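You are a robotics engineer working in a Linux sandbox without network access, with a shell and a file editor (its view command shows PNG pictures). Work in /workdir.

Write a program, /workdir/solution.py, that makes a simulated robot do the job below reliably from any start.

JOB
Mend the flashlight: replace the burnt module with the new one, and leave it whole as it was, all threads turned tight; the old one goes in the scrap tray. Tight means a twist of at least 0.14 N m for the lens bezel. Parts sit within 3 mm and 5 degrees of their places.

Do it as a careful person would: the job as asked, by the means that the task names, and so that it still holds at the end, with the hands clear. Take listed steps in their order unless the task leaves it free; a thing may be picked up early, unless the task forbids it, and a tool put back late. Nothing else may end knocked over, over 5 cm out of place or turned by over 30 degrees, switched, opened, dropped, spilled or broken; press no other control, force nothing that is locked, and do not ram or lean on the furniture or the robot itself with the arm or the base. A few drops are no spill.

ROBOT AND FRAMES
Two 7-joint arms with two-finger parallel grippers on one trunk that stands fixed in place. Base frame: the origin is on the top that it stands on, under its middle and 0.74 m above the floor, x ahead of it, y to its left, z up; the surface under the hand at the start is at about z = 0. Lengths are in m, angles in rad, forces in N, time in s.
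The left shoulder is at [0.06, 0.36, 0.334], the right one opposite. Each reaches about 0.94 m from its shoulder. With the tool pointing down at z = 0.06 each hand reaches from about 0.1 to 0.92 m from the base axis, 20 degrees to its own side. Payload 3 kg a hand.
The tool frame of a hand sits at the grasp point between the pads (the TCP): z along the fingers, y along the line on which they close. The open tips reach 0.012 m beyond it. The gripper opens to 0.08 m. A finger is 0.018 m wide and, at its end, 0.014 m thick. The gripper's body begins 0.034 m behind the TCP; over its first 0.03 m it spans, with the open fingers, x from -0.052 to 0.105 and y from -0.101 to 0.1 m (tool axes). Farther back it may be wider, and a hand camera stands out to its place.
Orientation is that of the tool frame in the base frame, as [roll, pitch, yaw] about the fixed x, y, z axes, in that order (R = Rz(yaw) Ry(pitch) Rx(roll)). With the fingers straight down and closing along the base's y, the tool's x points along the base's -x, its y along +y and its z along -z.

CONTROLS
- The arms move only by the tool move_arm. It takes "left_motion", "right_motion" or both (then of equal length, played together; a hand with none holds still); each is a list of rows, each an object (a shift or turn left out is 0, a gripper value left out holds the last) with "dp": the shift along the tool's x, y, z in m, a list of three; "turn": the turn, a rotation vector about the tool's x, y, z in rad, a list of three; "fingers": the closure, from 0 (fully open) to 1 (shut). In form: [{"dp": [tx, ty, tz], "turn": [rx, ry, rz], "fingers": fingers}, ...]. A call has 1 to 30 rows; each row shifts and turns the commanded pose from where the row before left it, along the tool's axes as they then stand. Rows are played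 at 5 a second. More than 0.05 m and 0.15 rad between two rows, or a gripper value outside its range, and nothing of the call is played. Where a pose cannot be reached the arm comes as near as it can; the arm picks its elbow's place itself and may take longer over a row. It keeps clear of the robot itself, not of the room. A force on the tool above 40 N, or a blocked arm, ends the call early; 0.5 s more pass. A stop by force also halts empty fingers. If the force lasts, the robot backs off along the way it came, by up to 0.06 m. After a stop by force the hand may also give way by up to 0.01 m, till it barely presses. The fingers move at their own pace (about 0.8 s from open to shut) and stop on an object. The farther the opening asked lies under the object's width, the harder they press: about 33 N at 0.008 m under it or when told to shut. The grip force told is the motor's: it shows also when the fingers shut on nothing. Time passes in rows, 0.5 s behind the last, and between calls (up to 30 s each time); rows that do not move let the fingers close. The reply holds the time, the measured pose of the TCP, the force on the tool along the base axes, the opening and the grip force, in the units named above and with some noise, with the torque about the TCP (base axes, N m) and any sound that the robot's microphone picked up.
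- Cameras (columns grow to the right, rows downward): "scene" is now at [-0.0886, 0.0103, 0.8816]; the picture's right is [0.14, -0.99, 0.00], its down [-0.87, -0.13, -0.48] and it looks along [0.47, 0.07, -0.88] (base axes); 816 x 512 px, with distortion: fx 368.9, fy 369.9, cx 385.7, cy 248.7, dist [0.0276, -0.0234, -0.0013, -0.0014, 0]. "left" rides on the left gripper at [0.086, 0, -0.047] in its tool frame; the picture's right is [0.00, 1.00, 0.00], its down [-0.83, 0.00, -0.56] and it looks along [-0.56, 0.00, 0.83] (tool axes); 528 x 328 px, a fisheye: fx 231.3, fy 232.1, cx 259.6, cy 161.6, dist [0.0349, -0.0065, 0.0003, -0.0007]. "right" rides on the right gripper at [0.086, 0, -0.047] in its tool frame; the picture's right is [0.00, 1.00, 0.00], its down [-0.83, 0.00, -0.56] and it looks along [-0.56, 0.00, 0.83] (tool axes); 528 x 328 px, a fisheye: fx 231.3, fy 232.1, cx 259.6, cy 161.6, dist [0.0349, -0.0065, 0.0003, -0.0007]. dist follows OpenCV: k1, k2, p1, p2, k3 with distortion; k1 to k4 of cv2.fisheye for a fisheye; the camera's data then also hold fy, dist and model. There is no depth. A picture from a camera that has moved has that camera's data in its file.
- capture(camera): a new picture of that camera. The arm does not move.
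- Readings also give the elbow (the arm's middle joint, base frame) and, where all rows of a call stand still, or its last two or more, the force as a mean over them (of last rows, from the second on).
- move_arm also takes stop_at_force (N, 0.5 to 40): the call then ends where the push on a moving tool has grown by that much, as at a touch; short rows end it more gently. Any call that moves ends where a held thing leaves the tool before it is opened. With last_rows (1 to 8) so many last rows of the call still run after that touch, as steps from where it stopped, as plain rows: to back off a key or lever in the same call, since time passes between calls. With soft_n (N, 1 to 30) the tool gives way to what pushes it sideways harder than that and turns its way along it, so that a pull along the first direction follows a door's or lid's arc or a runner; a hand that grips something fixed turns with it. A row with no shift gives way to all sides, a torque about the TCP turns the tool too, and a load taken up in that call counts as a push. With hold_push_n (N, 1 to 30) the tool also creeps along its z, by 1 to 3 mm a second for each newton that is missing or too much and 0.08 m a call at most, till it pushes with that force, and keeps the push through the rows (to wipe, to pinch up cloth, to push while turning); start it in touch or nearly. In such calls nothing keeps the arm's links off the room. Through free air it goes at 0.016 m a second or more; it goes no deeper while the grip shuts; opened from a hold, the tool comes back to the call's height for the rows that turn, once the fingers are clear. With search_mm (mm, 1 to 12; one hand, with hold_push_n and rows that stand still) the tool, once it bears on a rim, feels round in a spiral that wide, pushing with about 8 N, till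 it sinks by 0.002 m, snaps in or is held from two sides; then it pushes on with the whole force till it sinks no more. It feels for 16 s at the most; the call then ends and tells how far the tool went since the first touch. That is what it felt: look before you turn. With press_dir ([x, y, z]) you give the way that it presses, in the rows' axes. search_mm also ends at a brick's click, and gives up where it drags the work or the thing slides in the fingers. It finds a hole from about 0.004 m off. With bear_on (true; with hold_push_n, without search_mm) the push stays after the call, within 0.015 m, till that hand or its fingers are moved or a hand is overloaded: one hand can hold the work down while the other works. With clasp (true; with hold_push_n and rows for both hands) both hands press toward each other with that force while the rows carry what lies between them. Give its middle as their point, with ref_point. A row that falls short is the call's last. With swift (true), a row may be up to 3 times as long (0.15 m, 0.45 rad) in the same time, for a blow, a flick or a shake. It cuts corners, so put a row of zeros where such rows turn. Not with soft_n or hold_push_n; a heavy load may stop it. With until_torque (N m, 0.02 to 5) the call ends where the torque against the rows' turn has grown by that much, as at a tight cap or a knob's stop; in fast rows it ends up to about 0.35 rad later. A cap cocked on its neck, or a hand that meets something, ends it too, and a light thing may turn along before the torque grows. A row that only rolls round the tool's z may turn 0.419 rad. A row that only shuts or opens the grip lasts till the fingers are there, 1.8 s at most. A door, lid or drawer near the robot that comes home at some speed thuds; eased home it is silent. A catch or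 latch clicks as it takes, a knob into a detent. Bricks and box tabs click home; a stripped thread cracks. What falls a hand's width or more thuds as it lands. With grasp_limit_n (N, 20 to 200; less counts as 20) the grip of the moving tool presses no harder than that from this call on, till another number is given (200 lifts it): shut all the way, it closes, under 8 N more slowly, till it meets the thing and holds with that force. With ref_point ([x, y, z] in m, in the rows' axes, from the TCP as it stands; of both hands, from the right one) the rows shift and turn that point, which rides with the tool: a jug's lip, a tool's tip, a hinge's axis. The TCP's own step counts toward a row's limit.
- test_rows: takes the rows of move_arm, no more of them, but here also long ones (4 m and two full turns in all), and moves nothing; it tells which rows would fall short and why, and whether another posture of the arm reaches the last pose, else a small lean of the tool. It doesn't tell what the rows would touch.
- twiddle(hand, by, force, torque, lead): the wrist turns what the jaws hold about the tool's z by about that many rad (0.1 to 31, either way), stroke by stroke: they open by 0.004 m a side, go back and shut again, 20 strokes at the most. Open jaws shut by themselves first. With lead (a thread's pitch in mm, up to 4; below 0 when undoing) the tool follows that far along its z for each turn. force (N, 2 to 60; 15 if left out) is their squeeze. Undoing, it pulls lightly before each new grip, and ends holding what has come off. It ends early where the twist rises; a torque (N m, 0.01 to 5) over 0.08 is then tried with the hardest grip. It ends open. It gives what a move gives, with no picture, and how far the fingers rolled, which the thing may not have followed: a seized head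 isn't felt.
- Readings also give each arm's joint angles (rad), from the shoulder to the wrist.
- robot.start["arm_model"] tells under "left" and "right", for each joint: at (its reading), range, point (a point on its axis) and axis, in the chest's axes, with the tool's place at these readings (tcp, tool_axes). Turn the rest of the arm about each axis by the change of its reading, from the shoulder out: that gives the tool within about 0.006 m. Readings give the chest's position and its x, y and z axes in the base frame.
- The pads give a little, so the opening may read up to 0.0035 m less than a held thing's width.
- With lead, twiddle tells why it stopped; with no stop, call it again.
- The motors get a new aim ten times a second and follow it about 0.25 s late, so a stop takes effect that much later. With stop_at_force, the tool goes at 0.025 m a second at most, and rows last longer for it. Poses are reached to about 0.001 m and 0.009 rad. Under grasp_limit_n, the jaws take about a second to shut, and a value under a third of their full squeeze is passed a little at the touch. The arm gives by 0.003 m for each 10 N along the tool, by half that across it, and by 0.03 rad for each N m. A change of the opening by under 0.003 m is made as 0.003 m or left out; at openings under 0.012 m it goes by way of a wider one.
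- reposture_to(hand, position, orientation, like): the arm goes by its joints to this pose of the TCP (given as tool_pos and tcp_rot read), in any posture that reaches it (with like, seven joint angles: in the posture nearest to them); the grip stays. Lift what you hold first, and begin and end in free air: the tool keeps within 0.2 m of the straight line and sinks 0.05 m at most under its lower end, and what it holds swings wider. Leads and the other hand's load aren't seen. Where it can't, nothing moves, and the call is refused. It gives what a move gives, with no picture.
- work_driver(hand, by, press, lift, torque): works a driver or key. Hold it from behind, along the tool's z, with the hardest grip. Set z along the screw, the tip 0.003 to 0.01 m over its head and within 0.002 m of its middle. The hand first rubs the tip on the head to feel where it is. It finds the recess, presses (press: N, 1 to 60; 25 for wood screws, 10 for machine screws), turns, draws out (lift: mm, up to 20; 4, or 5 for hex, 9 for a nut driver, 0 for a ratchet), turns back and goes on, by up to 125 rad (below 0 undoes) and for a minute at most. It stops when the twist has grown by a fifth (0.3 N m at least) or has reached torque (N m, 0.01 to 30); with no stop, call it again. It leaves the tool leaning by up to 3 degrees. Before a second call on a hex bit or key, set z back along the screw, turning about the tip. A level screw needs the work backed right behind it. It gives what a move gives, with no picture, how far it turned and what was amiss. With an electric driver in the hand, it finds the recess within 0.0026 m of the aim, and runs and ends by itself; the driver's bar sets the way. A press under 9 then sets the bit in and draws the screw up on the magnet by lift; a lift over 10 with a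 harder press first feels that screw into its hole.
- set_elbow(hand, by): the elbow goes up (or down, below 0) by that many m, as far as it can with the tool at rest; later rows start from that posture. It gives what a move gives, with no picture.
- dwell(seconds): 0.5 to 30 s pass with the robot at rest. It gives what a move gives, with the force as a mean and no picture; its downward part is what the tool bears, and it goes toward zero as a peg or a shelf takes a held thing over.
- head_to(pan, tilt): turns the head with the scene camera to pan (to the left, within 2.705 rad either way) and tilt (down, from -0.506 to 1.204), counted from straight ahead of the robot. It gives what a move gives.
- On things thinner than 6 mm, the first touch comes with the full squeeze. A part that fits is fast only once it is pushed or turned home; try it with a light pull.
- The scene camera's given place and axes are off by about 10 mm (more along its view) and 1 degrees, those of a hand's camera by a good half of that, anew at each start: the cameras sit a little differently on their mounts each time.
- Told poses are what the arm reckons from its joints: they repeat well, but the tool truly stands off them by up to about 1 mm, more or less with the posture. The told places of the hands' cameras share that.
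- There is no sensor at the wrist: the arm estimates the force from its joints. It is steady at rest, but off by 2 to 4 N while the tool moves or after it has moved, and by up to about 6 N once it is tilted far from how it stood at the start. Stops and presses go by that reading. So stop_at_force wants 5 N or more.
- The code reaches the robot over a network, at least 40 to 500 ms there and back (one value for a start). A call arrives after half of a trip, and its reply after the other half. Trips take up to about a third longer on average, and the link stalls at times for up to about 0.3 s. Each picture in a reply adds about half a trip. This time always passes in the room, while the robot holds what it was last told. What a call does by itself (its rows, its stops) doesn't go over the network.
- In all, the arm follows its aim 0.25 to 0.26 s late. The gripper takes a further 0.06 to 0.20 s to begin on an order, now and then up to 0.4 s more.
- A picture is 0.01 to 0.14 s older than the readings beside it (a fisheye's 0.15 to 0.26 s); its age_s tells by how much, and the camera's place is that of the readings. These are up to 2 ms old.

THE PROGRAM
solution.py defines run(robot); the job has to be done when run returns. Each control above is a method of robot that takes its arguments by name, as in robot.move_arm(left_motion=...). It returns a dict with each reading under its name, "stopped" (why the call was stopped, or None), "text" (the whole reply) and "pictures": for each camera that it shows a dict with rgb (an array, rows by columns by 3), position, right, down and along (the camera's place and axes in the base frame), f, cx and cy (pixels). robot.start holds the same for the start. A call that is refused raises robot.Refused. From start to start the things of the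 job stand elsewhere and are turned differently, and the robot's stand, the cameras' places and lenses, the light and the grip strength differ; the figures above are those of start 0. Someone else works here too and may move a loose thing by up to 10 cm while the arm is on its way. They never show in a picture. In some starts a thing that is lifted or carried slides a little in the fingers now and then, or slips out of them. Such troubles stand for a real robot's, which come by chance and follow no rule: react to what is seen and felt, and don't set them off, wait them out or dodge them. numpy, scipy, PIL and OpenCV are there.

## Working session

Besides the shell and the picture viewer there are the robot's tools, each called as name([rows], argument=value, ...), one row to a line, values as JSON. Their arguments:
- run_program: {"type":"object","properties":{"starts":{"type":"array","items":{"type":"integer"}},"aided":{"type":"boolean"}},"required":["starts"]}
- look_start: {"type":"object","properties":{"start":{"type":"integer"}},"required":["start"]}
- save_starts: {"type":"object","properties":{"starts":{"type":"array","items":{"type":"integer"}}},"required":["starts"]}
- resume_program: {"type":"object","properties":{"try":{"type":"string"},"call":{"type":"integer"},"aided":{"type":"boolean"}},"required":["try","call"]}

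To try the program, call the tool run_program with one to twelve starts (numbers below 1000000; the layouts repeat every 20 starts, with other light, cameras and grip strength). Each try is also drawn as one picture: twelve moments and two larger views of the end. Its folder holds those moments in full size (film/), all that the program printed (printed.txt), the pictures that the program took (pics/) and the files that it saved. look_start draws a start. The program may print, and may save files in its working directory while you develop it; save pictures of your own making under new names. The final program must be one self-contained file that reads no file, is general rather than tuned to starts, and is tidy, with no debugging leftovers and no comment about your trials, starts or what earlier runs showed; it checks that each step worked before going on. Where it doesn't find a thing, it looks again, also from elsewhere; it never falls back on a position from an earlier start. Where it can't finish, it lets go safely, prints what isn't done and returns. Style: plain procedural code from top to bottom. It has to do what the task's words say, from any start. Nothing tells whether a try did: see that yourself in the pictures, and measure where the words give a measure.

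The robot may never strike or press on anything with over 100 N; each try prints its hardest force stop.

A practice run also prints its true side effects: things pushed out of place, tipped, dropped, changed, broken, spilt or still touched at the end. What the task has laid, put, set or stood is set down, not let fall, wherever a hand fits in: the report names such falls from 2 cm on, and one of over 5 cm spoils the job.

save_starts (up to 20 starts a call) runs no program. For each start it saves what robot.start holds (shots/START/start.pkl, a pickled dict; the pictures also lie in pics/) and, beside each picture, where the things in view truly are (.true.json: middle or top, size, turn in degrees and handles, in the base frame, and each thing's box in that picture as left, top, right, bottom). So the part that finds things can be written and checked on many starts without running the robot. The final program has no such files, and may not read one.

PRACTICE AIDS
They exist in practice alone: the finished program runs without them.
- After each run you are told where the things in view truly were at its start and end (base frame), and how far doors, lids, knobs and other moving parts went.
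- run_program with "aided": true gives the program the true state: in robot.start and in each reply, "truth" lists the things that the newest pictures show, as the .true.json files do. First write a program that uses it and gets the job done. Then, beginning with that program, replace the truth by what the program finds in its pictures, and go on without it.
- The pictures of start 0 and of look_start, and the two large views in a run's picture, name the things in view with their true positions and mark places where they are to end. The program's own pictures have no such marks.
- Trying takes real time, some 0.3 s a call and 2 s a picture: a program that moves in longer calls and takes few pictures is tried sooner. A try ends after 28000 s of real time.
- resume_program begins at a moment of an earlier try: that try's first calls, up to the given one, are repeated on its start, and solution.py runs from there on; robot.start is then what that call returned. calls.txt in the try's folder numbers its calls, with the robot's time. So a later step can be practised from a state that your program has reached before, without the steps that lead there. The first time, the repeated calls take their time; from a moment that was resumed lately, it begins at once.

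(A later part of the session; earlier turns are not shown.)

```bash
cd /workdir/src; cat 0_dev.py 1_head.py 2_motion.py
```

```text
import pickle as _pk
_log = open("log.txt", "w")
def dev(*a):
    import numpy as _n
    _log.write(" ".join(str(_n.round(x, 4)) if isinstance(x, (float, _n.ndarray)) else str(x) for x in a) + "\n"); _log.flush()
def log_move(job, hand):
    r = job.reading
    extra = [l for l in r["text"].split("\n") if not l.startswith(("left_", "right_", "chest", "head", "t:", "left joints", "right joints", "stops so far", "stopped"))]
    dev("   mv", hand[0], r["t"], r[hand + "_tool_pos"], "F", r[hand + "_force"], "Mz", r[hand + "_moment"][2], "w", r[hand + "_gripper_width"], "q", [round(q, 1) for q in r[hand + "_joint angles"]], ("STOP " + r["stopped"][:90]) if r["stopped"] else "", ("NOTE %s" % extra) if extra else "")
def record(job, camera, r):
    import inspect
    tag = "/".join(f.function for f in inspect.stack()[2:4])
    with open("meta.pkl", "ab") as f:
        _pk.dump({"camera": camera, "tag": tag, "truth": r.get("truth"), "pic": {k: v for k, v in r["pictures"][camera].items() if k != "rgb"},
                  "mount": job.mounts.get(camera), "lamp": job.lamp, "parts": dict(job.parts), "tops": dict(job.tops), "state": {k: getattr(job, k, None) for k in ("tray", "leaflet", "cartons", "holder_yaw")}, "step": getattr(job, "step", None),
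                  "read": {k: v for k, v in job.reading.items() if k not in ("pictures", "truth", "text", "arm_model")}}, f)
    dev("  pic", camera, tag, " | ".join("%s %s %s" % (t["name"][:4], t["centre"], t["tilt"]) for t in r.get("truth") or [] if t["name"] in ("lens bezel", "reflector", "burnt module", "new module")))
"""Mends a flashlight: bezel and reflector off, burnt module to the scrap tray, new module in, all back on and tight."""
import math
from types import SimpleNamespace

import cv2
import numpy as np
from scipy.linalg import null_space
from scipy.ndimage import distance_transform_edt, gaussian_filter, map_coordinates
from scipy.optimize import least_squares
from scipy.spatial.transform import Rotation

HANDS = ("left", "right")
SHOULDER = {"left": np.array([0.06, 0.36]), "right": np.array([0.06, -0.36])}
MAST = np.array([-0.05, 0.0, 0.0])
SIDE = {"left": 1.0, "right": -1.0}
OTHER = {"left": "right", "right": "left"}
UP = np.array([0.0, 0.0, 1.0])
TRAVEL_Z, OVERVIEW_Z, REST_Z = 0.225, 0.31, 0.40
HOVER, WRIST = 0.065, 0.207
WRIST_SWING, STROKE = 2.3, 4.1

MAT_Z, TRAY_FLOOR_Z, TRAY_RIM_Z, NECK_Z = 0.002, 0.006, 0.030, 0.130
TRAY_HALF, CARTON_HALF = np.array([0.060, 0.050]), np.array([0.120, 0.100, 0.075])
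LEAFLET_LEAN, LEAFLET_LENGTH, LEAFLET_WIDTH = 0.52, 0.31, 0.50
THREAD_PITCH, THREAD_ANGLE, BEZEL_TIGHT_Z = 0.0015, 6 * math.pi, 0.1415

# seat: height of the part's middle on the flashlight; grip: TCP above that middle; gap: opening to take it with;
# slack: how far above its seat it may seem to stop and still be in; sharp: the least match of its edges in a picture
MODULE = SimpleNamespace(radius=0.011, height=0.022, seat=0.131, grip=0.0125, gap=0.044, slack=0.005, sharp=0.54)
PARTS = {
    "bezel": SimpleNamespace(radius=0.028, height=0.043, seat=0.146, grip=0.0065, gap=0.080, slack=0.0035, sharp=0.36),
    "reflector": SimpleNamespace(radius=0.022, height=0.028, seat=0.144, grip=0.004, gap=0.068, slack=0.005, sharp=0.50),
    "burnt module": MODULE,
    "new module": MODULE,
}


class Unfinished(Exception):
    """A step did not work, even after trying again."""


def wrap(angle):
    return (angle + math.pi) % (2 * math.pi) - math.pi


def unit(vector):
    return vector / np.linalg.norm(vector, axis=-1, keepdims=True)


def spin(angle):
    return Rotation.from_euler("z", angle).as_matrix()


def at_height(point, z):
    return np.array([point[0], point[1], z])


def apart(one, other):
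    """The distance on the table's plane."""
    return np.linalg.norm(np.asarray(one)[..., :2] - np.asarray(other)[..., :2], axis=-1)


# ---------------------------------------------------------------- moving the hands

def tool_axes(yaw, lean=0.0):
    """Fingers down, hand camera toward the robot at yaw 0; a lean above 0 raises the camera."""
    return spin(yaw) @ np.diag([-1.0, 1.0, -1.0]) @ Rotation.from_euler("y", lean).as_matrix()


def tool_pose(job, hand):
    axes = Rotation.from_euler("xyz", job.reading[hand + "_tcp_rot"]).as_matrix()
    return np.array(job.reading[hand + "_tool_pos"], float), axes


def yaw_and_lean(axes):
    return math.atan2(-axes[0, 1], axes[1, 1]), math.atan2(axes[2, 0], -axes[2, 2])


def middle_yaw(hand, point):
    """The yaw that puts the last joint in the middle of its range when the hand is at this point."""
    dx, dy = np.asarray(point)[:2] - SHOULDER[hand]
    return math.atan2(dy, dx) - SIDE[hand] * math.pi / 4


def wrist_angle(job, hand):
    position, axes = tool_pose(job, hand)
    return wrap(yaw_and_lean(axes)[0] - middle_yaw(hand, position))


def play(job, hand, rows, **options):
    """Plays the rows; returns why they were stopped, or None."""
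    for first in range(0, len(rows), 30):
        job.reading = job.robot.move_arm(**{hand + "_motion": rows[first:first + 30]}, **options)
        log_move(job, hand)  # DEV
        if job.reading["stopped"]:
            return job.reading["stopped"]
    return None


def move(job, hand, target, yaw, lean=0.0, step=0.035, **options):
    """Goes along a straight line, easing in and out, and never takes the wrist through its end stop."""
    position, axes = tool_pose(job, hand)
    yaw_now, lean_now = yaw_and_lean(axes)
    sweep = wrap(yaw - middle_yaw(hand, target)) + middle_yaw(hand, target) - wrist_angle(job, hand) - middle_yaw(hand, position)
    askew = Rotation.from_matrix(axes.T @ tool_axes(yaw_now, lean_now)).as_rotvec()
    way = np.asarray(target, float) - position
    count = max(1, math.ceil(max(np.linalg.norm(way) / step, (abs(sweep) + abs(lean - lean_now) + np.linalg.norm(askew)) / 0.12)))
    pace = np.array([0.3, 0.7] + [1.0] * (count - 2) + [0.7, 0.3] if count > 2 else [1.0] * count)
    rows, done = [], 0.0
    for share in pace / pace.sum():
        done += share
        after = tool_axes(yaw_now + done * sweep, lean_now + done * (lean - lean_now)) @ Rotation.from_rotvec((done - 1) * askew).as_matrix()
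        rows.append({"dp": (axes.T @ way * share).tolist(), "turn": Rotation.from_matrix(axes.T @ after).as_rotvec().tolist()})
        axes = after
    return play(job, hand, rows, **options)


def roll(job, hand, by, z, step, **options):
    """Turns the upright hand about its own axis (clockwise from above if by is above 0) while it goes to the height z."""
    count = max(1, math.ceil(abs(by) / step))
    drop = tool_pose(job, hand)[0][2] - z
    return play(job, hand, [{"dp": [0.0, 0.0, drop / count], "turn": [0.0, 0.0, by / count]}] * count, **options)


def miss(job, hand, target):
    return np.linalg.norm(tool_pose(job, hand)[0] - target)


def settle(job, hand, target, yaw, lean=0.0):
    """Takes out what a move has left over."""
    for _ in range(2):
        if miss(job, hand, target) > 0.0006:
            move(job, hand, target, yaw, lean, step=0.005)


def set_gap(job, hand, gap, **options):
    play(job, hand, [{"fingers": 1.0 - gap / 0.08}], **options)


def holds(job, hand, width):
    return abs(job.reading[hand + "_gripper_width"] - width + 0.001) < 0.003 and job.reading[hand + "_finger_force"] > 8


def rise(job, hand, z):
    """Backs off along the fingers if the hand leans near the table, then goes straight up."""
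    position, axes = tool_pose(job, hand)
    yaw, lean = yaw_and_lean(axes)
    stopped = None
    if abs(lean) > 0.1 and position[2] < 0.07:
        position = position - axes[:, 2] * (0.09 - position[2]) / math.cos(lean)
        stopped = move(job, hand, position, yaw, lean, step=0.02)
    if not stopped and position[2] < z - 0.005:
        stopped = move(job, hand, at_height(position, z), yaw, lean, step=0.025)
    return stopped


def rest(job, hand):
    place = np.array([0.40, SIDE[hand] * 0.58, REST_Z])
    for _ in range(4):
        if miss(job, hand, place) < 0.02:
            return
        rise(job, hand, 0.33)
        position, axes = tool_pose(job, hand)
        if position[2] < 0.3:
            dev("STUCK", hand, position)  # DEV
            move(job, hand, position + 0.04 * UP, yaw_and_lean(axes)[0], stop_at_force=10)
        if position[2] > TRAVEL_Z - 0.01:
            for point in (at_height((position + place) / 2, REST_Z), place):
                move(job, hand, point, middle_yaw(hand, place), step=0.045)
    if miss(job, hand, place) > 0.02:
        raise Unfinished(f"the {hand} hand could not be taken out of the way")


def travel(job, hand, target, yaw, lean=0.0):
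    """Goes to a pose over the top of everything on the mat, with the other hand out of the way; tells if it got there."""
    rest(job, OTHER[hand])
    if apart(tool_pose(job, hand)[0], target) < 0.012 and np.allclose(tool_pose(job, hand)[1], tool_axes(yaw, lean), atol=0.05):
        return not move(job, hand, target, yaw, lean, step=0.025) and miss(job, hand, target) < 0.005
    if abs(tool_pose(job, hand)[0][1]) > 0.45:
        middle = middle_yaw(hand, target)
        move(job, hand, [0.42, SIDE[hand] * 0.22, 0.37], middle + wrap(yaw - middle) / 2, step=0.045)
    stopped = rise(job, hand, TRAVEL_Z) or move(job, hand, at_height(target, max(TRAVEL_Z, target[2])), yaw, lean)
    if not stopped and target[2] < TRAVEL_Z:
        stopped = move(job, hand, target, yaw, lean, step=0.025)
    return not stopped and miss(job, hand, target) < 0.005
```

```bash
cd /workdir/src; cat 3_vision.py 4_room.py
```

```text
# ---------------------------------------------------------------- outlines of the things

LIGHT, BLUE, WARM, RED = np.array([[1, 1, 1], [0, 0, 3], [3, 0, -3], [3, -3, 0]]) / 3


def edge(points, normals, near, far, tint):
    """An edge seen from above, at the height near where it faces the camera and far where it faces away.
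    A height of None leaves that side out. The tint is the colour that grows across it toward the inside."""
    heights = [math.nan if z is None else z for z in (near, far)]
    return np.column_stack([points, normals, np.tile([*heights, *tint], (len(points), 1))])


def circle(count):
    angles = np.linspace(0, 2 * math.pi, count, endpoint=False)
    return np.column_stack([np.cos(angles), np.sin(angles)])


def ring(radius, near, far, tint, count=40):
    return edge(radius * circle(count), circle(count), near, far, tint)


def rectangle(half, near, far, tint):
    normals = np.repeat([[1, 0], [0, 1], [-1, 0], [0, -1]], 14, axis=0)
    along = np.tile(np.linspace(-0.85, 0.85, 14), 4)[:, None] * normals[:, ::-1]
    return edge((normals + along) * half, normals, near, far, tint)


HOLDER = rectangle([0.0423, 0.0552], 0.006, 0.0106, 5 * WARM)
HEAD = np.vstack([ring(0.0222, None, 0.1565, 5 * LIGHT), ring(0.0265, 0.117, None, -3 * WARM)])
LAMP = np.vstack([ring(0.0222, 0.1565, 0.1565, 3 * LIGHT, 56), HOLDER])
TRAY = rectangle(TRAY_HALF, MAT_Z, TRAY_RIM_Z, 2 * RED)
CARTON = rectangle(CARTON_HALF[:2], 0.0, 2 * CARTON_HALF[2], 4 * WARM)
LEAFLET = edge(np.column_stack([np.zeros(40), np.linspace(-0.15, 0.15, 40)]), np.tile([-1, 0], (40, 1)), MAT_Z, MAT_Z, 2 * LIGHT)
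LIP = ring(0.0244, None, 0.0212, -10 * LIGHT)

# The parts' outlines lie round their middles. Each comes with the match that it needs where the part is expected,
# and the one that it needs anywhere else.
OUTLINES = {
    "bezel": (np.vstack([ring(0.0272, -0.0222, None, -10 * LIGHT, 60), LIP]), 0.45, 0.78),
    "reflector": (np.vstack([ring(0.022, 0.014, 0.014, 4 * LIGHT), ring(0.0045, 0.001, 0.001, -3 * LIGHT, 12)]), 0.45, 0.72),
    "new module": (np.vstack([ring(0.0092, 0.0113, 0.0113, 3 * BLUE), ring(0.0035, 0.012, 0.012, 5 * WARM, 16),
                              ring(0.0108, -0.0103, None, 4 * WARM, 16)]), 0.45, 0.55),
}

# A ring tells each part's ends apart: its radius, its height over the middle, the end it shows at, and its least contrast.
MARKS = {"bezel": (0.0244, 0.019, -1, 0.16), "reflector": (0.0115, -0.014, -1, 0.12),
         "burnt module": (0.003, 0.012, 1, 0.09), "new module": (0.003, 0.012, 1, 0.09)}


# ---------------------------------------------------------------- finding outlines in pictures

def make_view(picture, mount=np.zeros(6)):
    """A picture with its camera's pose, put right by the mount's shift and turn."""
    axes = np.column_stack([picture["right"], picture["down"], picture["along"]])
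    rgb = picture.setdefault("smooth", cv2.GaussianBlur(picture["rgb"].astype(np.float32), (0, 0), 0.8))
    return SimpleNamespace(picture=picture, rgb=rgb, eye=picture["position"] + axes @ mount[:3],
                           axes=axes @ Rotation.from_rotvec(mount[3:]).as_matrix())


def project(view, points):
    picture, k = view.picture, view.picture["dist"]
    x, y, z = np.moveaxis((points - view.eye) @ view.axes, -1, 0)
    radius = np.hypot(x, y) + 1e-9
    angle = np.arctan2(radius, z)
    if picture["model"] == "fisheye":
        scale = angle * np.polyval([*k[::-1], 1], angle ** 2) / radius
    else:
        scale = np.polyval([k[4], k[1], k[0], 1], (radius / z) ** 2) / z
    scale = np.where(angle < 1.08, scale, np.nan)
    return np.stack([picture["cx"] + picture["f"] * scale * x, picture["cy"] + picture["fy"] * scale * y], -1)


def colours(view, pixels):
    """The colours at these pixels, NaN outside the picture."""
    rows, columns = np.nan_to_num(pixels[..., 1], nan=-9), np.nan_to_num(pixels[..., 0], nan=-9)
    return np.stack([map_coordinates(view.rgb[..., k], [rows, columns], order=1, cval=np.nan) for k in range(3)], -1)


def lay_out(view, outline, places):
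    """The outline's points and outward normals in the room, for each place (x, y, z, yaw)."""
    places = np.asarray(places, float)[..., None, :]
    turn = np.exp(1j * places[..., 3])
    flat = (outline[:, 0] + 1j * outline[:, 1]) * turn + places[..., 0] + 1j * places[..., 1]
    normal = (outline[:, 2] + 1j * outline[:, 3]) * turn
    facing = (np.conj(normal) * (view.eye[0] + 1j * view.eye[1] - flat)).real > 0
    z = places[..., 2] + np.where(facing, outline[:, 4], outline[:, 5])
    return np.stack([flat.real, flat.imag, z], -1), np.stack([normal.real, normal.imag, 0 * normal.real], -1)


def contrast(inner, outer, outline):
    return ((inner - outer) * outline[:, 6:]).sum(-1) / ((inner + outer).mean(-1) + 20)


def match(view, outline, places, width=0.002):
    """How well the outline shows at each place: 1 if all of it stands out, about 0 if none of it does."""
    points, normals = lay_out(view, outline, places)
    inner, outer = (colours(view, project(view, points + side * width * normals)) for side in (-1, 1))
    return np.nan_to_num(np.clip(contrast(inner, outer, outline), -1, 1)).sum(-1) / np.isfinite(points[..., 2]).sum(-1)


def search(view, outline, middle, span, step=0.003, yaws=(0.0,), allowed=None):
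    """The best place for the outline within span of the middle (x, y, z)."""
    shifts = np.arange(-span, span + step / 2, step)
    places = np.stack(np.meshgrid(middle[0] + shifts, middle[1] + shifts, [middle[2]], yaws), -1).reshape(-1, 4)
    if allowed:
        places = places[allowed(places)]
    chunks = np.array_split(places, len(places) // 4000 + 1)
    return places[np.argmax(np.concatenate([match(view, outline[::2], chunk, 0.8 * step) for chunk in chunks]))]


def trace(view, outline, place, reach):
    """Finds the edge within reach (pixels) of each point of the outline; gives the pixels and the ways across."""
    points, normals = lay_out(view, outline, place)
    pixels = project(view, points)
    along = unit(project(view, points + 0.001 * np.cross(UP, normals)) - pixels)
    across = along[:, ::-1] * [1, -1]
    across *= np.sign((across * (project(view, points + 0.001 * normals) - pixels)).sum(-1))[:, None]
    steps = np.arange(-reach - 1, reach + 1.1, 0.25)
    profile = colours(view, pixels + steps[:, None, None] * across)
    fall = np.nan_to_num(((profile[:-8] - profile[8:]) * outline[:, 6:]).sum(-1))
    best, each = fall.argmax(0), np.arange(len(outline))
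    clear = (contrast(profile[best, each], profile[best + 8, each], outline) > 0.3) & (best > 0) & (best < len(fall) - 1)
    return np.where(clear[:, None], pixels + steps[best + 4, None] * across, np.nan), across


def misfit(view, outline, place, traced):
    pixels, across = traced
    return np.nan_to_num(((project(view, lay_out(view, outline, place)[0]) - pixels) * across).sum(-1))


def fit(view, outline, place, free=(0, 1)):
    """Moves the free entries of the place until the outline lies on its edges."""
    place, ways = np.array(place, float), np.eye(4)[list(free)] * [0.001, 0.001, 0.001, 0.02]
    for reach in (5, 3, 2):
        traced = trace(view, outline, place, reach)
        place += least_squares(lambda by: np.append(misfit(view, outline, place + by @ ways, traced), 0.1 * by),
                               np.zeros(len(ways)), loss="cauchy", f_scale=0.3 * reach).x @ ways
    return place


def locate(view, outline, middle, span, allowed=None):
    """The middle of the round thing that matches best within span, and that match."""
    place = search(view, outline, middle, span, 0.004, allowed=allowed)
    place = fit(view, outline, search(view, outline, place, 0.004, 0.002))
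    return place[:3], match(view, outline, place)


def sharpness(view, points, along, width):
    """How strongly the colour changes across edges that run along these ways."""
    across = width * unit(np.cross(along, view.eye - points))
    one, other = (colours(view, project(view, points + side * across)) for side in (-1, 1))
    return np.nan_to_num(np.linalg.norm(one - other, axis=-1) / ((one + other).mean(-1) + 20))


def match_cylinder(view, name, middles, top, width):
    """How well a part's rims and sides show round each of these middles with its top this way, from 0 to 1."""
    part, sight = PARTS[name], view.eye - middles.mean(0)
    spokes = part.radius * circle(36) @ null_space([top]).T
    facing = unit(spokes) @ sight > part.radius
    sides = spokes[facing != np.roll(facing, 1)]
    pieces = [(sides + share * part.height * top, np.broadcast_to(top, sides.shape)) for share in np.linspace(-0.4, 0.4, 7)]
    for z in (-part.height / 2, part.height / 2):
        rim = spokes[facing | (sight @ top / z > 1)]
        pieces.append((rim + z * top, np.cross(top, rim)))
    points, along = map(np.vstack, zip(*pieces))
    return np.minimum(sharpness(view, middles[:, None] + points, along, width) / 0.3, 1).mean(-1)


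def match_mark(view, name, middle, top):
    """Above 0 if the part's mark shows where this top would put it, below 0 if not, and 0 if it would be turned away."""
    radius, z, end, least = MARKS[name]
    sight, spokes = unit(view.eye - middle), circle(36) @ null_space([top]).T
    far = spokes[np.argsort(spokes @ sight)[:14]]
    shown = np.median(sharpness(view, middle + radius * far + z * top, np.cross(top, far), 0.0015))
    return shown - least if end * sight @ top > 0.4 else 0.0


def solve_mount(pictures, lamp, yaw):
    """The camera's shift and turn on its mount and the flashlight's place that best explain these pictures of it."""
    spread = np.array([0.004, 0.004, 0.010, 0.01, 0.01, 0.01])

    def place(unknown):
        return np.array([*(lamp + 0.01 * unknown[6:8]), 0.0, yaw + 0.1 * unknown[8]])

    def views(unknown):
        return [make_view(picture, spread * unknown[:6]) for picture in pictures]

    def misfits(unknown):
        return np.concatenate([0.3 * unknown] + [misfit(view, outline, place(unknown), edges) for view, pair in zip(views(unknown), traced)
                                                for outline, edges in zip((HEAD, HOLDER), pair)])

    unknown, traced = np.zeros(9), []
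    for view in views(unknown):
        head = fit(view, HEAD, search(view, HEAD, at_height(lamp, 0.0), 0.03, 0.002), (0, 1, 2))
        holder = fit(view, HOLDER, search(view, HOLDER, at_height(lamp, 0.0), 0.03, yaws=[yaw]), (0, 1, 2, 3))
        traced.append([trace(view, HEAD, head, 3), trace(view, HOLDER, holder, 3)])
    for scale in (3.0, 1.0, 0.5):
        unknown = least_squares(misfits, unknown, loss="cauchy", f_scale=scale).x
        traced = [[trace(view, outline, place(unknown), 3) for outline in (HEAD, HOLDER)] for view in views(unknown)]
    return spread * unknown[:6], place(unknown), np.median([match(view, HEAD, place(unknown), 0.001) for view in views(unknown)])


# ---------------------------------------------------------------- finding room for a hand

def box_points(low, high, spacing=0.012):
    lines = [np.linspace(a, b, max(2, math.ceil((b - a) / spacing) + 1)) for a, b in zip(low, high)]
    points = np.stack(np.meshgrid(*lines), -1).reshape(-1, 3)
    return points[np.any(np.isclose(points, low) | np.isclose(points, high), axis=1)]


HAND_BODY = np.vstack([
    box_points([-0.022, -0.102, -0.105], [0.022, 0.102, -0.034], 0.018),    # palm
    box_points([-0.053, -0.017, -0.082], [-0.028, 0.017, -0.043]),          # box on the palm's back
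    box_points([0.072, -0.018, -0.080], [0.110, 0.018, -0.042]),            # camera
    box_points([0.020, -0.006, -0.095], [0.075, 0.006, -0.065], 0.02),      # its stalk
    box_points([-0.035, -0.090, -0.140], [0.035, -0.040, -0.105], 0.025),   # grip on the flange
    [[*point, z] for point in 0.046 * circle(20) for z in np.linspace(-0.095, -0.23, 6)]])  # flange and wrist
YAWS = np.radians(np.arange(0, 360, 10))
LEANS = (0.0, -0.15, 0.15, -0.3, 0.3, -0.44, 0.45)


def finger_points(gap):
    finger = np.vstack([box_points([-0.009, gap / 2, -0.006], [0.009, gap / 2 + 0.014, 0.012], 0.009),
                        box_points([-0.011, gap / 2 + 0.015, -0.034], [0.011, gap / 2 + 0.03, -0.02])])
    return np.vstack([finger, finger * [1, -1, 1]])


def wrist_points(hand, tcp, axes):
    """Points along the wrist's hinge, from the TCP, for a flat and for a steep forearm."""
    back = -axes[:, 2]
    hinges = unit(np.cross([at_height(SHOULDER[hand] - (tcp + WRIST * back)[:2], z) for z in (0.3, 0.85)], back))
    return np.vstack([WRIST * back + 0.088 * np.cross(back, hinges) + side * hinges for side in (-0.07, 0.0, 0.07)])


def on_lamp(job, name):
    return job.parts[name][2] > 0.1


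def upright(job, name):
    return job.tops[name][2] > 0.5


def in_tray(job, points):
    return np.all(np.abs((points[..., :2] - job.tray[:2]) @ spin(job.tray[3])[:2, :2]) < TRAY_HALF, axis=-1)


def resting(job, name, point, top=UP):
    """The middle of a part that bears on the mat or the tray's floor at this point, with its top this way."""
    depth = PARTS[name].height / 2 * abs(top[2]) + PARTS[name].radius * np.linalg.norm(top[:2])
    return at_height(point, (TRAY_FLOOR_Z if in_tray(job, point) else MAT_Z) + depth)


def obstacles(job, without):
    """What stands on the table, as boxes (middle, axes, half sizes, radius by which the sides are rounded out)."""
    others = [name for name in job.parts if name != without]
    top = max([NECK_Z] + [job.parts[name][2] + PARTS[name].height / 2 for name in others])
    turned = spin(job.holder_yaw)
    boxes = [(at_height(job.lamp, 0.006), turned, [0.043, 0.056, 0.006], 0.0),
             (at_height(job.lamp, 0.030), turned, [0.028, 0.034, 0.031], 0.0),
             (at_height(job.lamp, 0.070), turned, [0.018, 0.023, 0.040], 0.0),
             (at_height(job.lamp, (0.104 + top) / 2), turned, [0.0, 0.0, (top - 0.104) / 2], 0.028)]
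    boxes += [(job.parts[name], turned, [0.0, 0.0, PARTS[name].height / 2], PARTS[name].radius)
              for name in others if not on_lamp(job, name)]
    boxes.append((MAST, np.eye(3), [0.0, 0.0, 0.9], 0.09))
    for hand in HANDS:  # the arms' bases, and other work that may lie beside the mat
        boxes += [(at_height(SHOULDER[hand], 0.2), np.eye(3), [0.0, 0.0, 0.25], 0.13),
                  (at_height(job.lamp + [0.0, 0.62 * SIDE[hand]], 0.0), np.eye(3), [0.4, 0.3, 0.035], 0.0)]
    tray, turned = at_height(job.tray, TRAY_RIM_Z / 2), spin(job.tray[3])
    for k in (0, 1):
        half = np.append(TRAY_HALF, TRAY_RIM_Z / 2)
        half[k] = 0.002
        boxes += [(tray + sign * turned[:, k] * (TRAY_HALF[k] - 0.002), turned, half, 0.0) for sign in (-1, 1)]
    if job.leaflet is not None:
        axes = spin(job.leaflet[3]) @ Rotation.from_euler("y", LEAFLET_LEAN).as_matrix()
        half = np.array([0.25, LEAFLET_WIDTH / 2, LEAFLET_LENGTH / 2])
        boxes.append((job.leaflet[:3] + axes @ (half * [1, 0, 1]), axes, half, 0.0))
    return boxes + [(at_height(carton, CARTON_HALF[2]), spin(carton[3]), CARTON_HALF, 0.0) for carton in job.cartons]


def distances(points, boxes):
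    nearest = np.full(points.shape[:-1], np.inf)
    for middle, axes, half, radius in boxes:
        beyond = np.abs((points - middle) @ axes) - half
        flat = np.linalg.norm(np.maximum(beyond[..., :2], 0), axis=-1) + np.minimum(beyond[..., :2].max(-1), 0) - radius
        gap = np.hypot(np.maximum(flat, 0), np.maximum(beyond[..., 2], 0)) + np.minimum(np.maximum(flat, beyond[..., 2]), 0)
        nearest = np.minimum(nearest, gap)
    return nearest


def room(boxes, hand, tcp, yaw, lean, gap):
    """The least distance between the hand and the things on its way down to this pose."""
    axes = tool_axes(yaw, lean)
    back = -axes[:, 2] * max(0.0, 0.09 - tcp[2]) / math.cos(lean)
    way = np.array([tcp, tcp + back / 3, tcp + back * 2 / 3, tcp + back, tcp + back + 0.04 * UP])
    body = way[:, None] + HAND_BODY @ axes.T
    fingers = way[:, None] + finger_points(gap) @ axes.T
    wrist = way[:, None] + wrist_points(hand, tcp, axes)
    return min(distances(body, boxes).min(), body[..., 2].min() - MAT_Z, distances(wrist, boxes).min() - 0.065,
               3 * distances(fingers, boxes).min())


def strain(hand, tcp, yaw, lean):
    """How awkward a pose is for the arm, counted like missing room."""
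    wrist = tcp - WRIST * tool_axes(yaw, lean)[:, 2]
    reach, span = apart(tcp, SHOULDER[hand]), apart(wrist, SHOULDER[hand])
    twist = abs(wrap(yaw - middle_yaw(hand, tcp)))
    excesses = [(0.05, 0.44 - span), (0.5, 0.345 - span), (0.3, span - 0.70),        # elbow folded or stretched
                (1.5, 0.71 * reach + 0.046 - span),                                  # fingers pointing too far outward
                (1.0, apart(wrist, tcp) - max(0.0, span - reach) - 0.095),            # a strong lean that is not outward
                (0.5, 0.22 + 0.1 * abs(lean) - apart(wrist, SHOULDER[OTHER[hand]])),  # wrist near the other shoulder
                (0.001, twist), (0.1, twist - WRIST_SWING), (0.02, abs(lean))]
    return sum(weight * max(0.0, excess) for weight, excess in excesses)


def pose(hand, tcp, yaw, lean, bonus=0.0, **more):
    return SimpleNamespace(hand=hand, tcp=tcp, yaw=yaw, lean=lean, merit=bonus - strain(hand, tcp, yaw, lean), **more)


def roomiest(job, name, poses):
    """The pose round this part that has most room, is easy to reach, and is unlike those that have failed."""
    boxes, best = obstacles(job, name), None
    for one in sorted(poses, key=lambda one: -one.merit):
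        if best and one.merit + 0.03 < best.merit:
            break
        one.room = room(boxes, one.hand, one.tcp, one.yaw, one.lean, PARTS[name].gap)
        failures = sum(old.hand == one.hand and apart(old.tcp, one.tcp) < 0.02 and abs(wrap(old.yaw - one.yaw)) < 0.6
                       for old in job.failed_poses)
        one.merit += min(0.03, one.room) + 5 * min(0.0, one.room) - 0.02 * failures
        best = one if not best or one.merit > best.merit else best
    return best


def above(pose, distance):
    """A point on the way to a pose: along the fingers near the table, straight up over the flashlight."""
    return pose.tcp + distance * (-tool_axes(pose.yaw, pose.lean)[:, 2] if pose.tcp[2] < 0.1 else UP)


def peaks(points, merits, count, spacing):
    """The best points that keep their distance from each other, with their merits."""
    for _ in range(count):
        best = np.argmax(merits)
        yield points[best], merits[best]
        merits = np.where(apart(points, points[best]) < spacing, -np.inf, merits)


def mat_spots(job, name):
    """The barest stretches of mat near the flashlight, each with what it lacks against the best one."""
    merits = np.minimum(distances(job.mat + 0.02 * UP, obstacles(job, name)), 0.10) + np.minimum(job.bare, 0.08)
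    merits -= 0.1 * apart(job.mat, job.lamp) + in_tray(job, job.mat) + 0.2 * (job.bare < PARTS[name].radius + 0.015)
    merits -= sum(2 * np.maximum(0.0, 0.36 - apart(job.mat, SHOULDER[hand])) ** 2 for hand in HANDS)
    return list(peaks(job.mat, 0.4 * (merits - merits.max()), 12, 0.05))


def lack_for_righting(boxes, middle, top):
    """The room and the ease that would be missing for standing up a part that lies here with its top this way."""
    beyond = distances(middle + np.outer([0.06, 0.12], top * [1, 1, 0]), boxes).min()
    return max(0.0, 0.04 - beyond) + min(strain(hand, middle, math.atan2(-top[1], -top[0]), -0.44) for hand in HANDS)


def plan_release(job, grasp, goal):
    """The pose that sets the part down: in its seat, in the tray or on the mat."""
    name, lean = grasp.name, grasp.last_lean
    boxes, poses = obstacles(job, name), []
    for point, bonus in mat_spots(job, name) if goal == "mat" else [(job.tray, 0.0)]:
        for yaw in YAWS:
            axes = tool_axes(yaw, lean)
            top = axes @ grasp.top
            middle = at_height(job.lamp, PARTS[name].seat) if goal == "flashlight" else resting(job, name, point, top)
            lack = lack_for_righting(boxes, middle, top) if goal == "mat" and abs(top[2]) < 0.6 else 0.0
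            poses.append(pose(grasp.hand, middle - axes @ grasp.inside, yaw, lean, bonus - lack, middle=middle))
    return roomiest(job, name, poses)


def grasp_of(job, name, hand, tcp, yaw, lean, last_lean, bonus=0.0):
    """A pose for taking a part, with the part's middle and top in the tool's axes and the lean to set it down with."""
    axes = tool_axes(yaw, lean)
    return pose(hand, tcp, yaw, lean, bonus, name=name, last_lean=last_lean,
                inside=axes.T @ (job.parts[name] - tcp), top=axes.T @ job.tops[name])


def upright_grasps(job, name, hand):
    for lean in [0.0] if on_lamp(job, name) else LEANS:
        tcp = job.parts[name] + UP * (PARTS[name].grip + 0.012 * (math.cos(lean) - 1) + 0.009 * abs(math.sin(lean)))
        for yaw in YAWS:
            yield grasp_of(job, name, hand, tcp, yaw, lean, lean)


def fallen_grasps(job, name, hand, righting):
    """Grasps that carry a fallen part as it lies and, for righting it, those that tip it a quarter turn on the way."""
    top = job.tops[name]
    yaws, most = (YAWS, 0.8) if top[2] < -0.5 else (math.atan2(top[1], top[0]) + math.pi / 2 * np.arange(4), 0.66)
    for yaw in yaws:
        for lean, last_lean in [*zip(LEANS, LEANS), (-0.44, most), (most, -0.44)]:
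            axes = tool_axes(yaw, lean)
            tips = righting and (tool_axes(yaw, last_lean) @ axes.T @ top)[2] > top[2] + 0.5
            if tips or lean == last_lean:
                yield grasp_of(job, name, hand, job.parts[name] - 0.008 * axes[:, 2], yaw, lean, last_lean, 0.05 * tips)


def plan_grasp(job, name, goal):
    """The grasp, by either hand, that leaves most room both for taking the part and for putting it down."""
    plans = []
    for hand in HANDS:
        grasps = upright_grasps(job, name, hand) if upright(job, name) else fallen_grasps(job, name, hand, goal == "mat")
        grasp = roomiest(job, name, grasps)
        merits = grasp.merit, plan_release(job, grasp, goal).merit
        at_work = abs(tool_pose(job, hand)[0][1]) < 0.45
        plans.append((min(merits) + 0.2 * sum(merits) + 0.003 * at_work + 0.02 * (grasp.lean != grasp.last_lean), grasp))
    return max(plans, key=lambda plan: plan[0])[1]
```

```bash
cd /workdir/src; cat 5_look.py; cat x_slip.py; cat build.sh
```

```text
# ---------------------------------------------------------------- looking for the things

MAT_CELLS = 61

# Poses from which a hand's camera overlooks the mat: x and y from the flashlight, height, yaw and lean.
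OVERVIEWS = [(0.085, 0.09, OVERVIEW_Z, 0.0, 0.35), (0.085, -0.09, OVERVIEW_Z, 0.0, 0.35),
             (0.02, -0.16, TRAVEL_Z, 0.0, 0.3), (0.0, 0.0, TRAVEL_Z, 0.0, 0.3), (0.02, 0.16, TRAVEL_Z, 0.0, 0.3),
             (0.07, 0.10, TRAVEL_Z, 0.0, 0.0), (0.07, -0.10, TRAVEL_Z, 0.0, 0.0)]


def look(job, camera):
    reply = job.robot.capture(camera=camera)
    record(job, camera, reply)  # DEV
    return make_view(reply["pictures"][camera], job.mounts.get(camera, np.zeros(6)))


def overlook(job, hand, overview):
    x, y, z, yaw, lean = overview
    travel(job, hand, at_height(job.middle + [x, y], z), yaw, lean)
    return look(job, hand)


def clear_of_fingers(view, points):
    return project(view, points)[..., 1] < 0.66 * len(view.rgb)


def find_lamp(job):
    """Finds the flashlight in its holder roughly, with the head's camera."""
    for pan in (None, 0.0, 0.4, -0.4):
        if pan is not None:
            job.reading = job.robot.head_to(pan=pan, tilt=1.0)
        view = look(job, "scene")
        place = search(view, LAMP, [0.4, 0.0, 0.0], 0.35, 0.005, [0.0] if pan is None else np.arange(-1.5, 1.6, 0.3))
        dev("LAMP", place, match(view, LAMP, place, 0.004))  # DEV
        if match(view, LAMP, place, 0.004) > 0.6:
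            job.middle, job.lamp, job.holder_yaw = place[:2], place[:2], place[3]
            return
    raise Unfinished("the flashlight was not found")


def calibrate(job, hand):
    """Views the flashlight from all sides to learn its place and how this hand's camera sits."""
    for turn in (0.0, 0.2, -0.2):
        overviews = [overlook(job, hand, overview) for overview in OVERVIEWS[:2]]
        places = [search(view, LAMP, at_height(job.lamp, 0.0), 0.05, 0.003, job.holder_yaw + np.arange(-0.2, 0.21, 0.1)) for view in overviews]
        place = max(zip(overviews, places), key=lambda pair: match(pair[0], LAMP, pair[1], 0.003))[1]
        dev("ROUGH", places, [match(v, LAMP, p, 0.003) for v, p in zip(overviews, places)])  # DEV
        pictures = [view.picture for view in overviews]
        for wrist in (2.0, 0.0, -2.0):
            travel(job, hand, at_height(place, TRAVEL_Z - 0.015), middle_yaw(hand, place) + SIDE[hand] * (wrist + turn))
            pictures.append(look(job, hand).picture)
        mount, place, quality = solve_mount(pictures, place[:2], place[3])
        dev("MOUNT", hand, mount, place, quality)  # DEV
        if quality > 0.75:
            job.mounts[hand], job.lamp_for[hand] = mount, place[:2]
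            job.lamp, job.holder_yaw = place[:2], place[3]
            job.first_views[hand] = [make_view(view.picture, mount) for view in overviews]
            return
    raise Unfinished("the flashlight could not be made out closely")


def best_of(views, outline, middle, span, step, yaws, allowed=None, free=(0, 1, 3)):
    """The best place for a large outline in any of the views, and its match."""
    places = [fit(view, outline, search(view, outline, middle, span, step, yaws, allowed), free) for view in views]
    matches = [match(view, outline, place, step / 2) for view, place in zip(views, places)]
    return places[np.argmax(matches)], max(matches)


def see_tray(job, views, middle, span):
    place, score = best_of(views, TRAY, at_height(middle, 0.0), span, 0.008, np.arange(0, math.pi, 0.13))
    dev("TRAY", place, score)  # DEV
    if score > 0.45:
        job.tray = place
    return score > 0.45


def see_surroundings(job, views):
    """Notes the leaflet that leans behind the flashlight, cartons beside the mat, and where the mat is bare."""
    place, score = best_of(views, LEAFLET, at_height(job.lamp + [0.19, 0.0], 0.0), 0.12, 0.006, np.arange(-0.5, 0.51, 0.04),
                           lambda places: abs(places[:, 1] - job.lamp[1]) < 0.004, (0, 3))
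    dev("LEAFLET", place, score)  # DEV
    job.leaflet = place if score > 0.5 else None
    for side in SIDE.values():
        place, score = best_of(views, CARTON, at_height(job.lamp + [0.12, 0.5 * side], 0.0), 0.24, 0.016, np.arange(0, math.pi, 0.2),
                               lambda places: abs(places[:, 1] - job.lamp[1]) > 0.35)
        dev("CARTON", place - np.append(job.lamp, [0, 0]), score)  # DEV
        job.cartons += [place] if score > 0.4 else []
    shifts = 0.01 * (np.arange(MAT_CELLS) - MAT_CELLS // 2)
    grid = np.stack(np.meshgrid(job.lamp[0] + shifts, job.lamp[1] + shifts, MAT_Z), -1)[:, :, 0]
    bare = np.zeros(grid.shape[:2], bool)
    for view in views:
        seen = colours(view, project(view, grid))
        ratio = (seen + 5) / (np.nanmedian(seen[apart(grid, job.lamp) < 0.13], axis=0) + 5)
        bare |= (ratio.min(-1) > 0.55) & (ratio.max(-1) < 1.6) & (np.ptp(ratio, axis=-1) < 0.2 * ratio.max(-1)) & clear_of_fingers(view, grid)
    job.mat, job.bare = grid.reshape(-1, 3), 0.01 * distance_transform_edt(np.pad(bare, 1))[1:-1, 1:-1].ravel()
    np.save("bare.npy", bare)  # DEV


def could_be_at(job, name, points):
    return distances(points, obstacles(job, name)) > PARTS[name].radius - 0.008


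def see_upright(job, view, name, expected=None):
    """Looks for an upright part where it is expected, then all over the mat; notes its place and tells if it was seen."""
    outline, likely, sure = OUTLINES[name]
    middle, score = locate(view, outline, expected, 0.008) if expected is not None else (None, 0.0)
    dev("SEE", name, "expected", expected, "near", middle, score)  # DEV
    if score < sure:
        other, better = locate(view, outline, at_height(job.lamp, MAT_Z + PARTS[name].height / 2), 0.30,
                               lambda places: could_be_at(job, name, places[:, :3]) & clear_of_fingers(view, places[:, :3]))
        dev("SEE", name, "wide", other, better)  # DEV
        if better >= sure:
            middle, score = other, better
    if score >= likely:
        job.parts[name], job.tops[name] = resting(job, name, middle), UP
    return score >= likely


def fit_cylinder(job, views, name, middle, span, tops):
    """The best match for a part within span of this middle and near one of these tops, with its middle and top."""
    for step in (0.004, 0.002, 0.001):
        shifts, fits = np.arange(-span, span + step / 2, step), []
        for top in tops:
            middles = resting(job, name, middle, top) + np.stack(np.meshgrid(shifts, shifts, 0.0), -1).reshape(-1, 3)
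            scores = np.mean([match_cylinder(view, name, middles, top, max(0.001, 0.75 * step)) for view in views], axis=0)
            scores *= could_be_at(job, name, middles)
            fits.append((scores.max(), middles[scores.argmax()], top))
        score, middle, top = max(fits, key=lambda found: found[0])
        span, tops = 1.5 * step, [spin(20 * step * k) @ top for k in range(-2, 3)]
    dev("CYLINDER", name, len(views), middle, top, score)  # DEV
    return score, middle, top


def see_again(job, hand, name):
    """Checks from where the hand is that a loose part still lies about as it did."""
    view = look(job, hand)
    if upright(job, name) and name in OUTLINES:
        return see_upright(job, view, name, job.parts[name])
    score, middle, top = fit_cylinder(job, [view], name, job.parts[name], 0.016, [spin(turn) @ job.tops[name] for turn in (-0.2, 0, 0.2)])
    if score > PARTS[name].sharp:
        job.parts[name], job.tops[name] = middle, top
    return score > PARTS[name].sharp


def inspect(job, name, point):
    """Looks at a place on the mat closely, from three sides, for a part that may have fallen; tells if it is there."""
    hand = min(HANDS, key=lambda hand: abs(apart(point, SHOULDER[hand]) - 0.52))
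    set_gap(job, hand, PARTS[name].gap)
    views = []
    for wrist in (-1.9, 0.0, 1.9):
        best = roomiest(job, name, [pose(hand, at_height(point, z), middle_yaw(hand, point) + wrist + turn, 0.0, -0.2 * z)
                                    for z in (0.10, 0.14, 0.18, TRAVEL_Z) for turn in (-0.4, 0.0, 0.4)])
        travel(job, hand, best.tcp, best.yaw)
        views.append(look(job, hand))
    fits = [fit_cylinder(job, views, name, point, PARTS[name].radius + 0.014, tops) for tops in ([UP], [np.append(way, 0.0) for way in circle(24)[:12]])]
    score, middle, top = max(fits, key=lambda found: found[0])
    right_way = top[:2] @ job.tops[name][:2] + sum(match_mark(view, name, middle, top) - match_mark(view, name, middle, -top) for view in views)
    dev("INSPECT", name, middle, top, right_way, score)  # DEV
    if score > PARTS[name].sharp:
        job.parts[name], job.tops[name] = middle, top if right_way >= 0 else -top
    return score > PARTS[name].sharp


def changed_places(job, hand, name):
    """The places that have changed most since the first look, in patches of this part's size."""
    change = np.inf
    for overview, first in zip(OVERVIEWS, job.first_views[hand]):
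        now, before = (colours(view, project(view, job.mat + 0.008 * UP)) + 10 for view in (overlook(job, hand, overview), first))
        ratio = np.log(now / before)
        change = np.minimum(change, np.nan_to_num(np.linalg.norm(ratio - np.nanmedian(ratio), axis=-1)))
    change, size = np.minimum(change, 0.6).reshape(MAT_CELLS, MAT_CELLS), 60 * PARTS[name].radius
    patches = (gaussian_filter(change, size) - gaussian_filter(change, 3 * size)).ravel()
    found = list(peaks(job.mat, patches * could_be_at(job, name, job.mat + 0.015 * UP), 5, 0.04))
    dev("CHANGED", name, [(np.round(p[:2], 3).tolist(), round(float(m), 3)) for p, m in found])  # DEV
    return [place for place, strength in found if strength > 0.03]


def look_round(job, hand, name):
    """Finds a part that is not where it should be: at what has changed, from above and the sides, or where it last was."""
    dev("LOOK ROUND", name)  # DEV
    for _ in range(2):
        if any(inspect(job, name, place) for place in changed_places(job, hand, name)):
            return
        if name in OUTLINES and any(see_upright(job, overlook(job, hand, overview), name) for overview in OVERVIEWS):
            inspect(job, name, job.parts[name])
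            return
    if not (on_lamp(job, name) or inspect(job, name, job.parts[name])):
        raise Unfinished(f"the {name} was not found again")


def look_at_lamp(job, hand):
    travel(job, hand, at_height(job.lamp_for[hand], TRAVEL_Z - 0.015), middle_yaw(hand, job.lamp))
    return look(job, hand)


def bezel_height(job, hand):
    view = look_at_lamp(job, hand)
    places = np.array([[*job.lamp_for[hand], z, 0.0] for z in np.arange(0.135, 0.156, 0.0005)])
    return fit(view, LIP, places[np.argmax(match(view, LIP, places, 0.001))], (2,))[2]


def survey(job):
    for hand in HANDS:
        rest(job, hand)
    find_lamp(job)
    hands = sorted(HANDS, key=lambda hand: apart(job.lamp, SHOULDER[hand]))
    for hand in hands:
        calibrate(job, hand)
    views = [view for hand in hands for view in job.first_views[hand]]
    job.turner = hands[-1]
    job.parts = {name: at_height(job.lamp, PARTS[name].seat) for name in ("bezel", "reflector", "burnt module")}
    see_surroundings(job, views)
    if not (see_tray(job, views, job.lamp, 0.28)
            or any(see_tray(job, [overlook(job, job.turner, overview)], job.lamp, 0.28) for overview in OVERVIEWS[2:])):
        raise Unfinished("the scrap tray was not found")
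    if not (any(see_upright(job, view, "new module") for view in views[::-1])
            or any(see_upright(job, overlook(job, job.turner, overview), "new module") for overview in OVERVIEWS)):
        raise Unfinished("the new module was not found")




_put = put
_rng = np.random.default_rng()
_ALL = [("bezel", "mat"), ("reflector", "mat"), ("burnt module", "tray"), ("new module", "flashlight"), ("reflector", "flashlight"), ("bezel", "flashlight")]
DROPS = [_ALL[k] for k in _rng.choice(6, 2, replace=False, p=[.15, .15, .1, .3, .15, .15])]
def put(job, goal):
    if job.step in DROPS:
        DROPS.remove(job.step); hand = job.held.hand
        release = plan_release(job, job.held, goal)
        start = tool_pose(job, hand)[0]
        share = _rng.uniform(0.55, 1.0) if goal != 'tray' else 0.45
        share = share if goal != "flashlight" else 1 - share
        travel(job, hand, at_height(start + share * (release.tcp - start), TRAVEL_Z), job.held.yaw, job.held.lean + _rng.choice([-1, 1]) * _rng.uniform(0.15, 0.4))
        dev("FORCED", job.step, tool_pose(job, hand)[0])
        set_gap(job, hand, 0.08)
    return _put(job, goal)
#!/bin/sh
cd /workdir/src
if [ "$1" = final ]; then cat [1-6]_*.py | grep -v '# DEV$' > ../solution.py; else cat [0-6]_*.py $1 > ../solution.py; fi
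python3 -m pyflakes ../solution.py 2>/dev/null; python3 -m py_compile ../solution.py && wc -l ../solution.py
```

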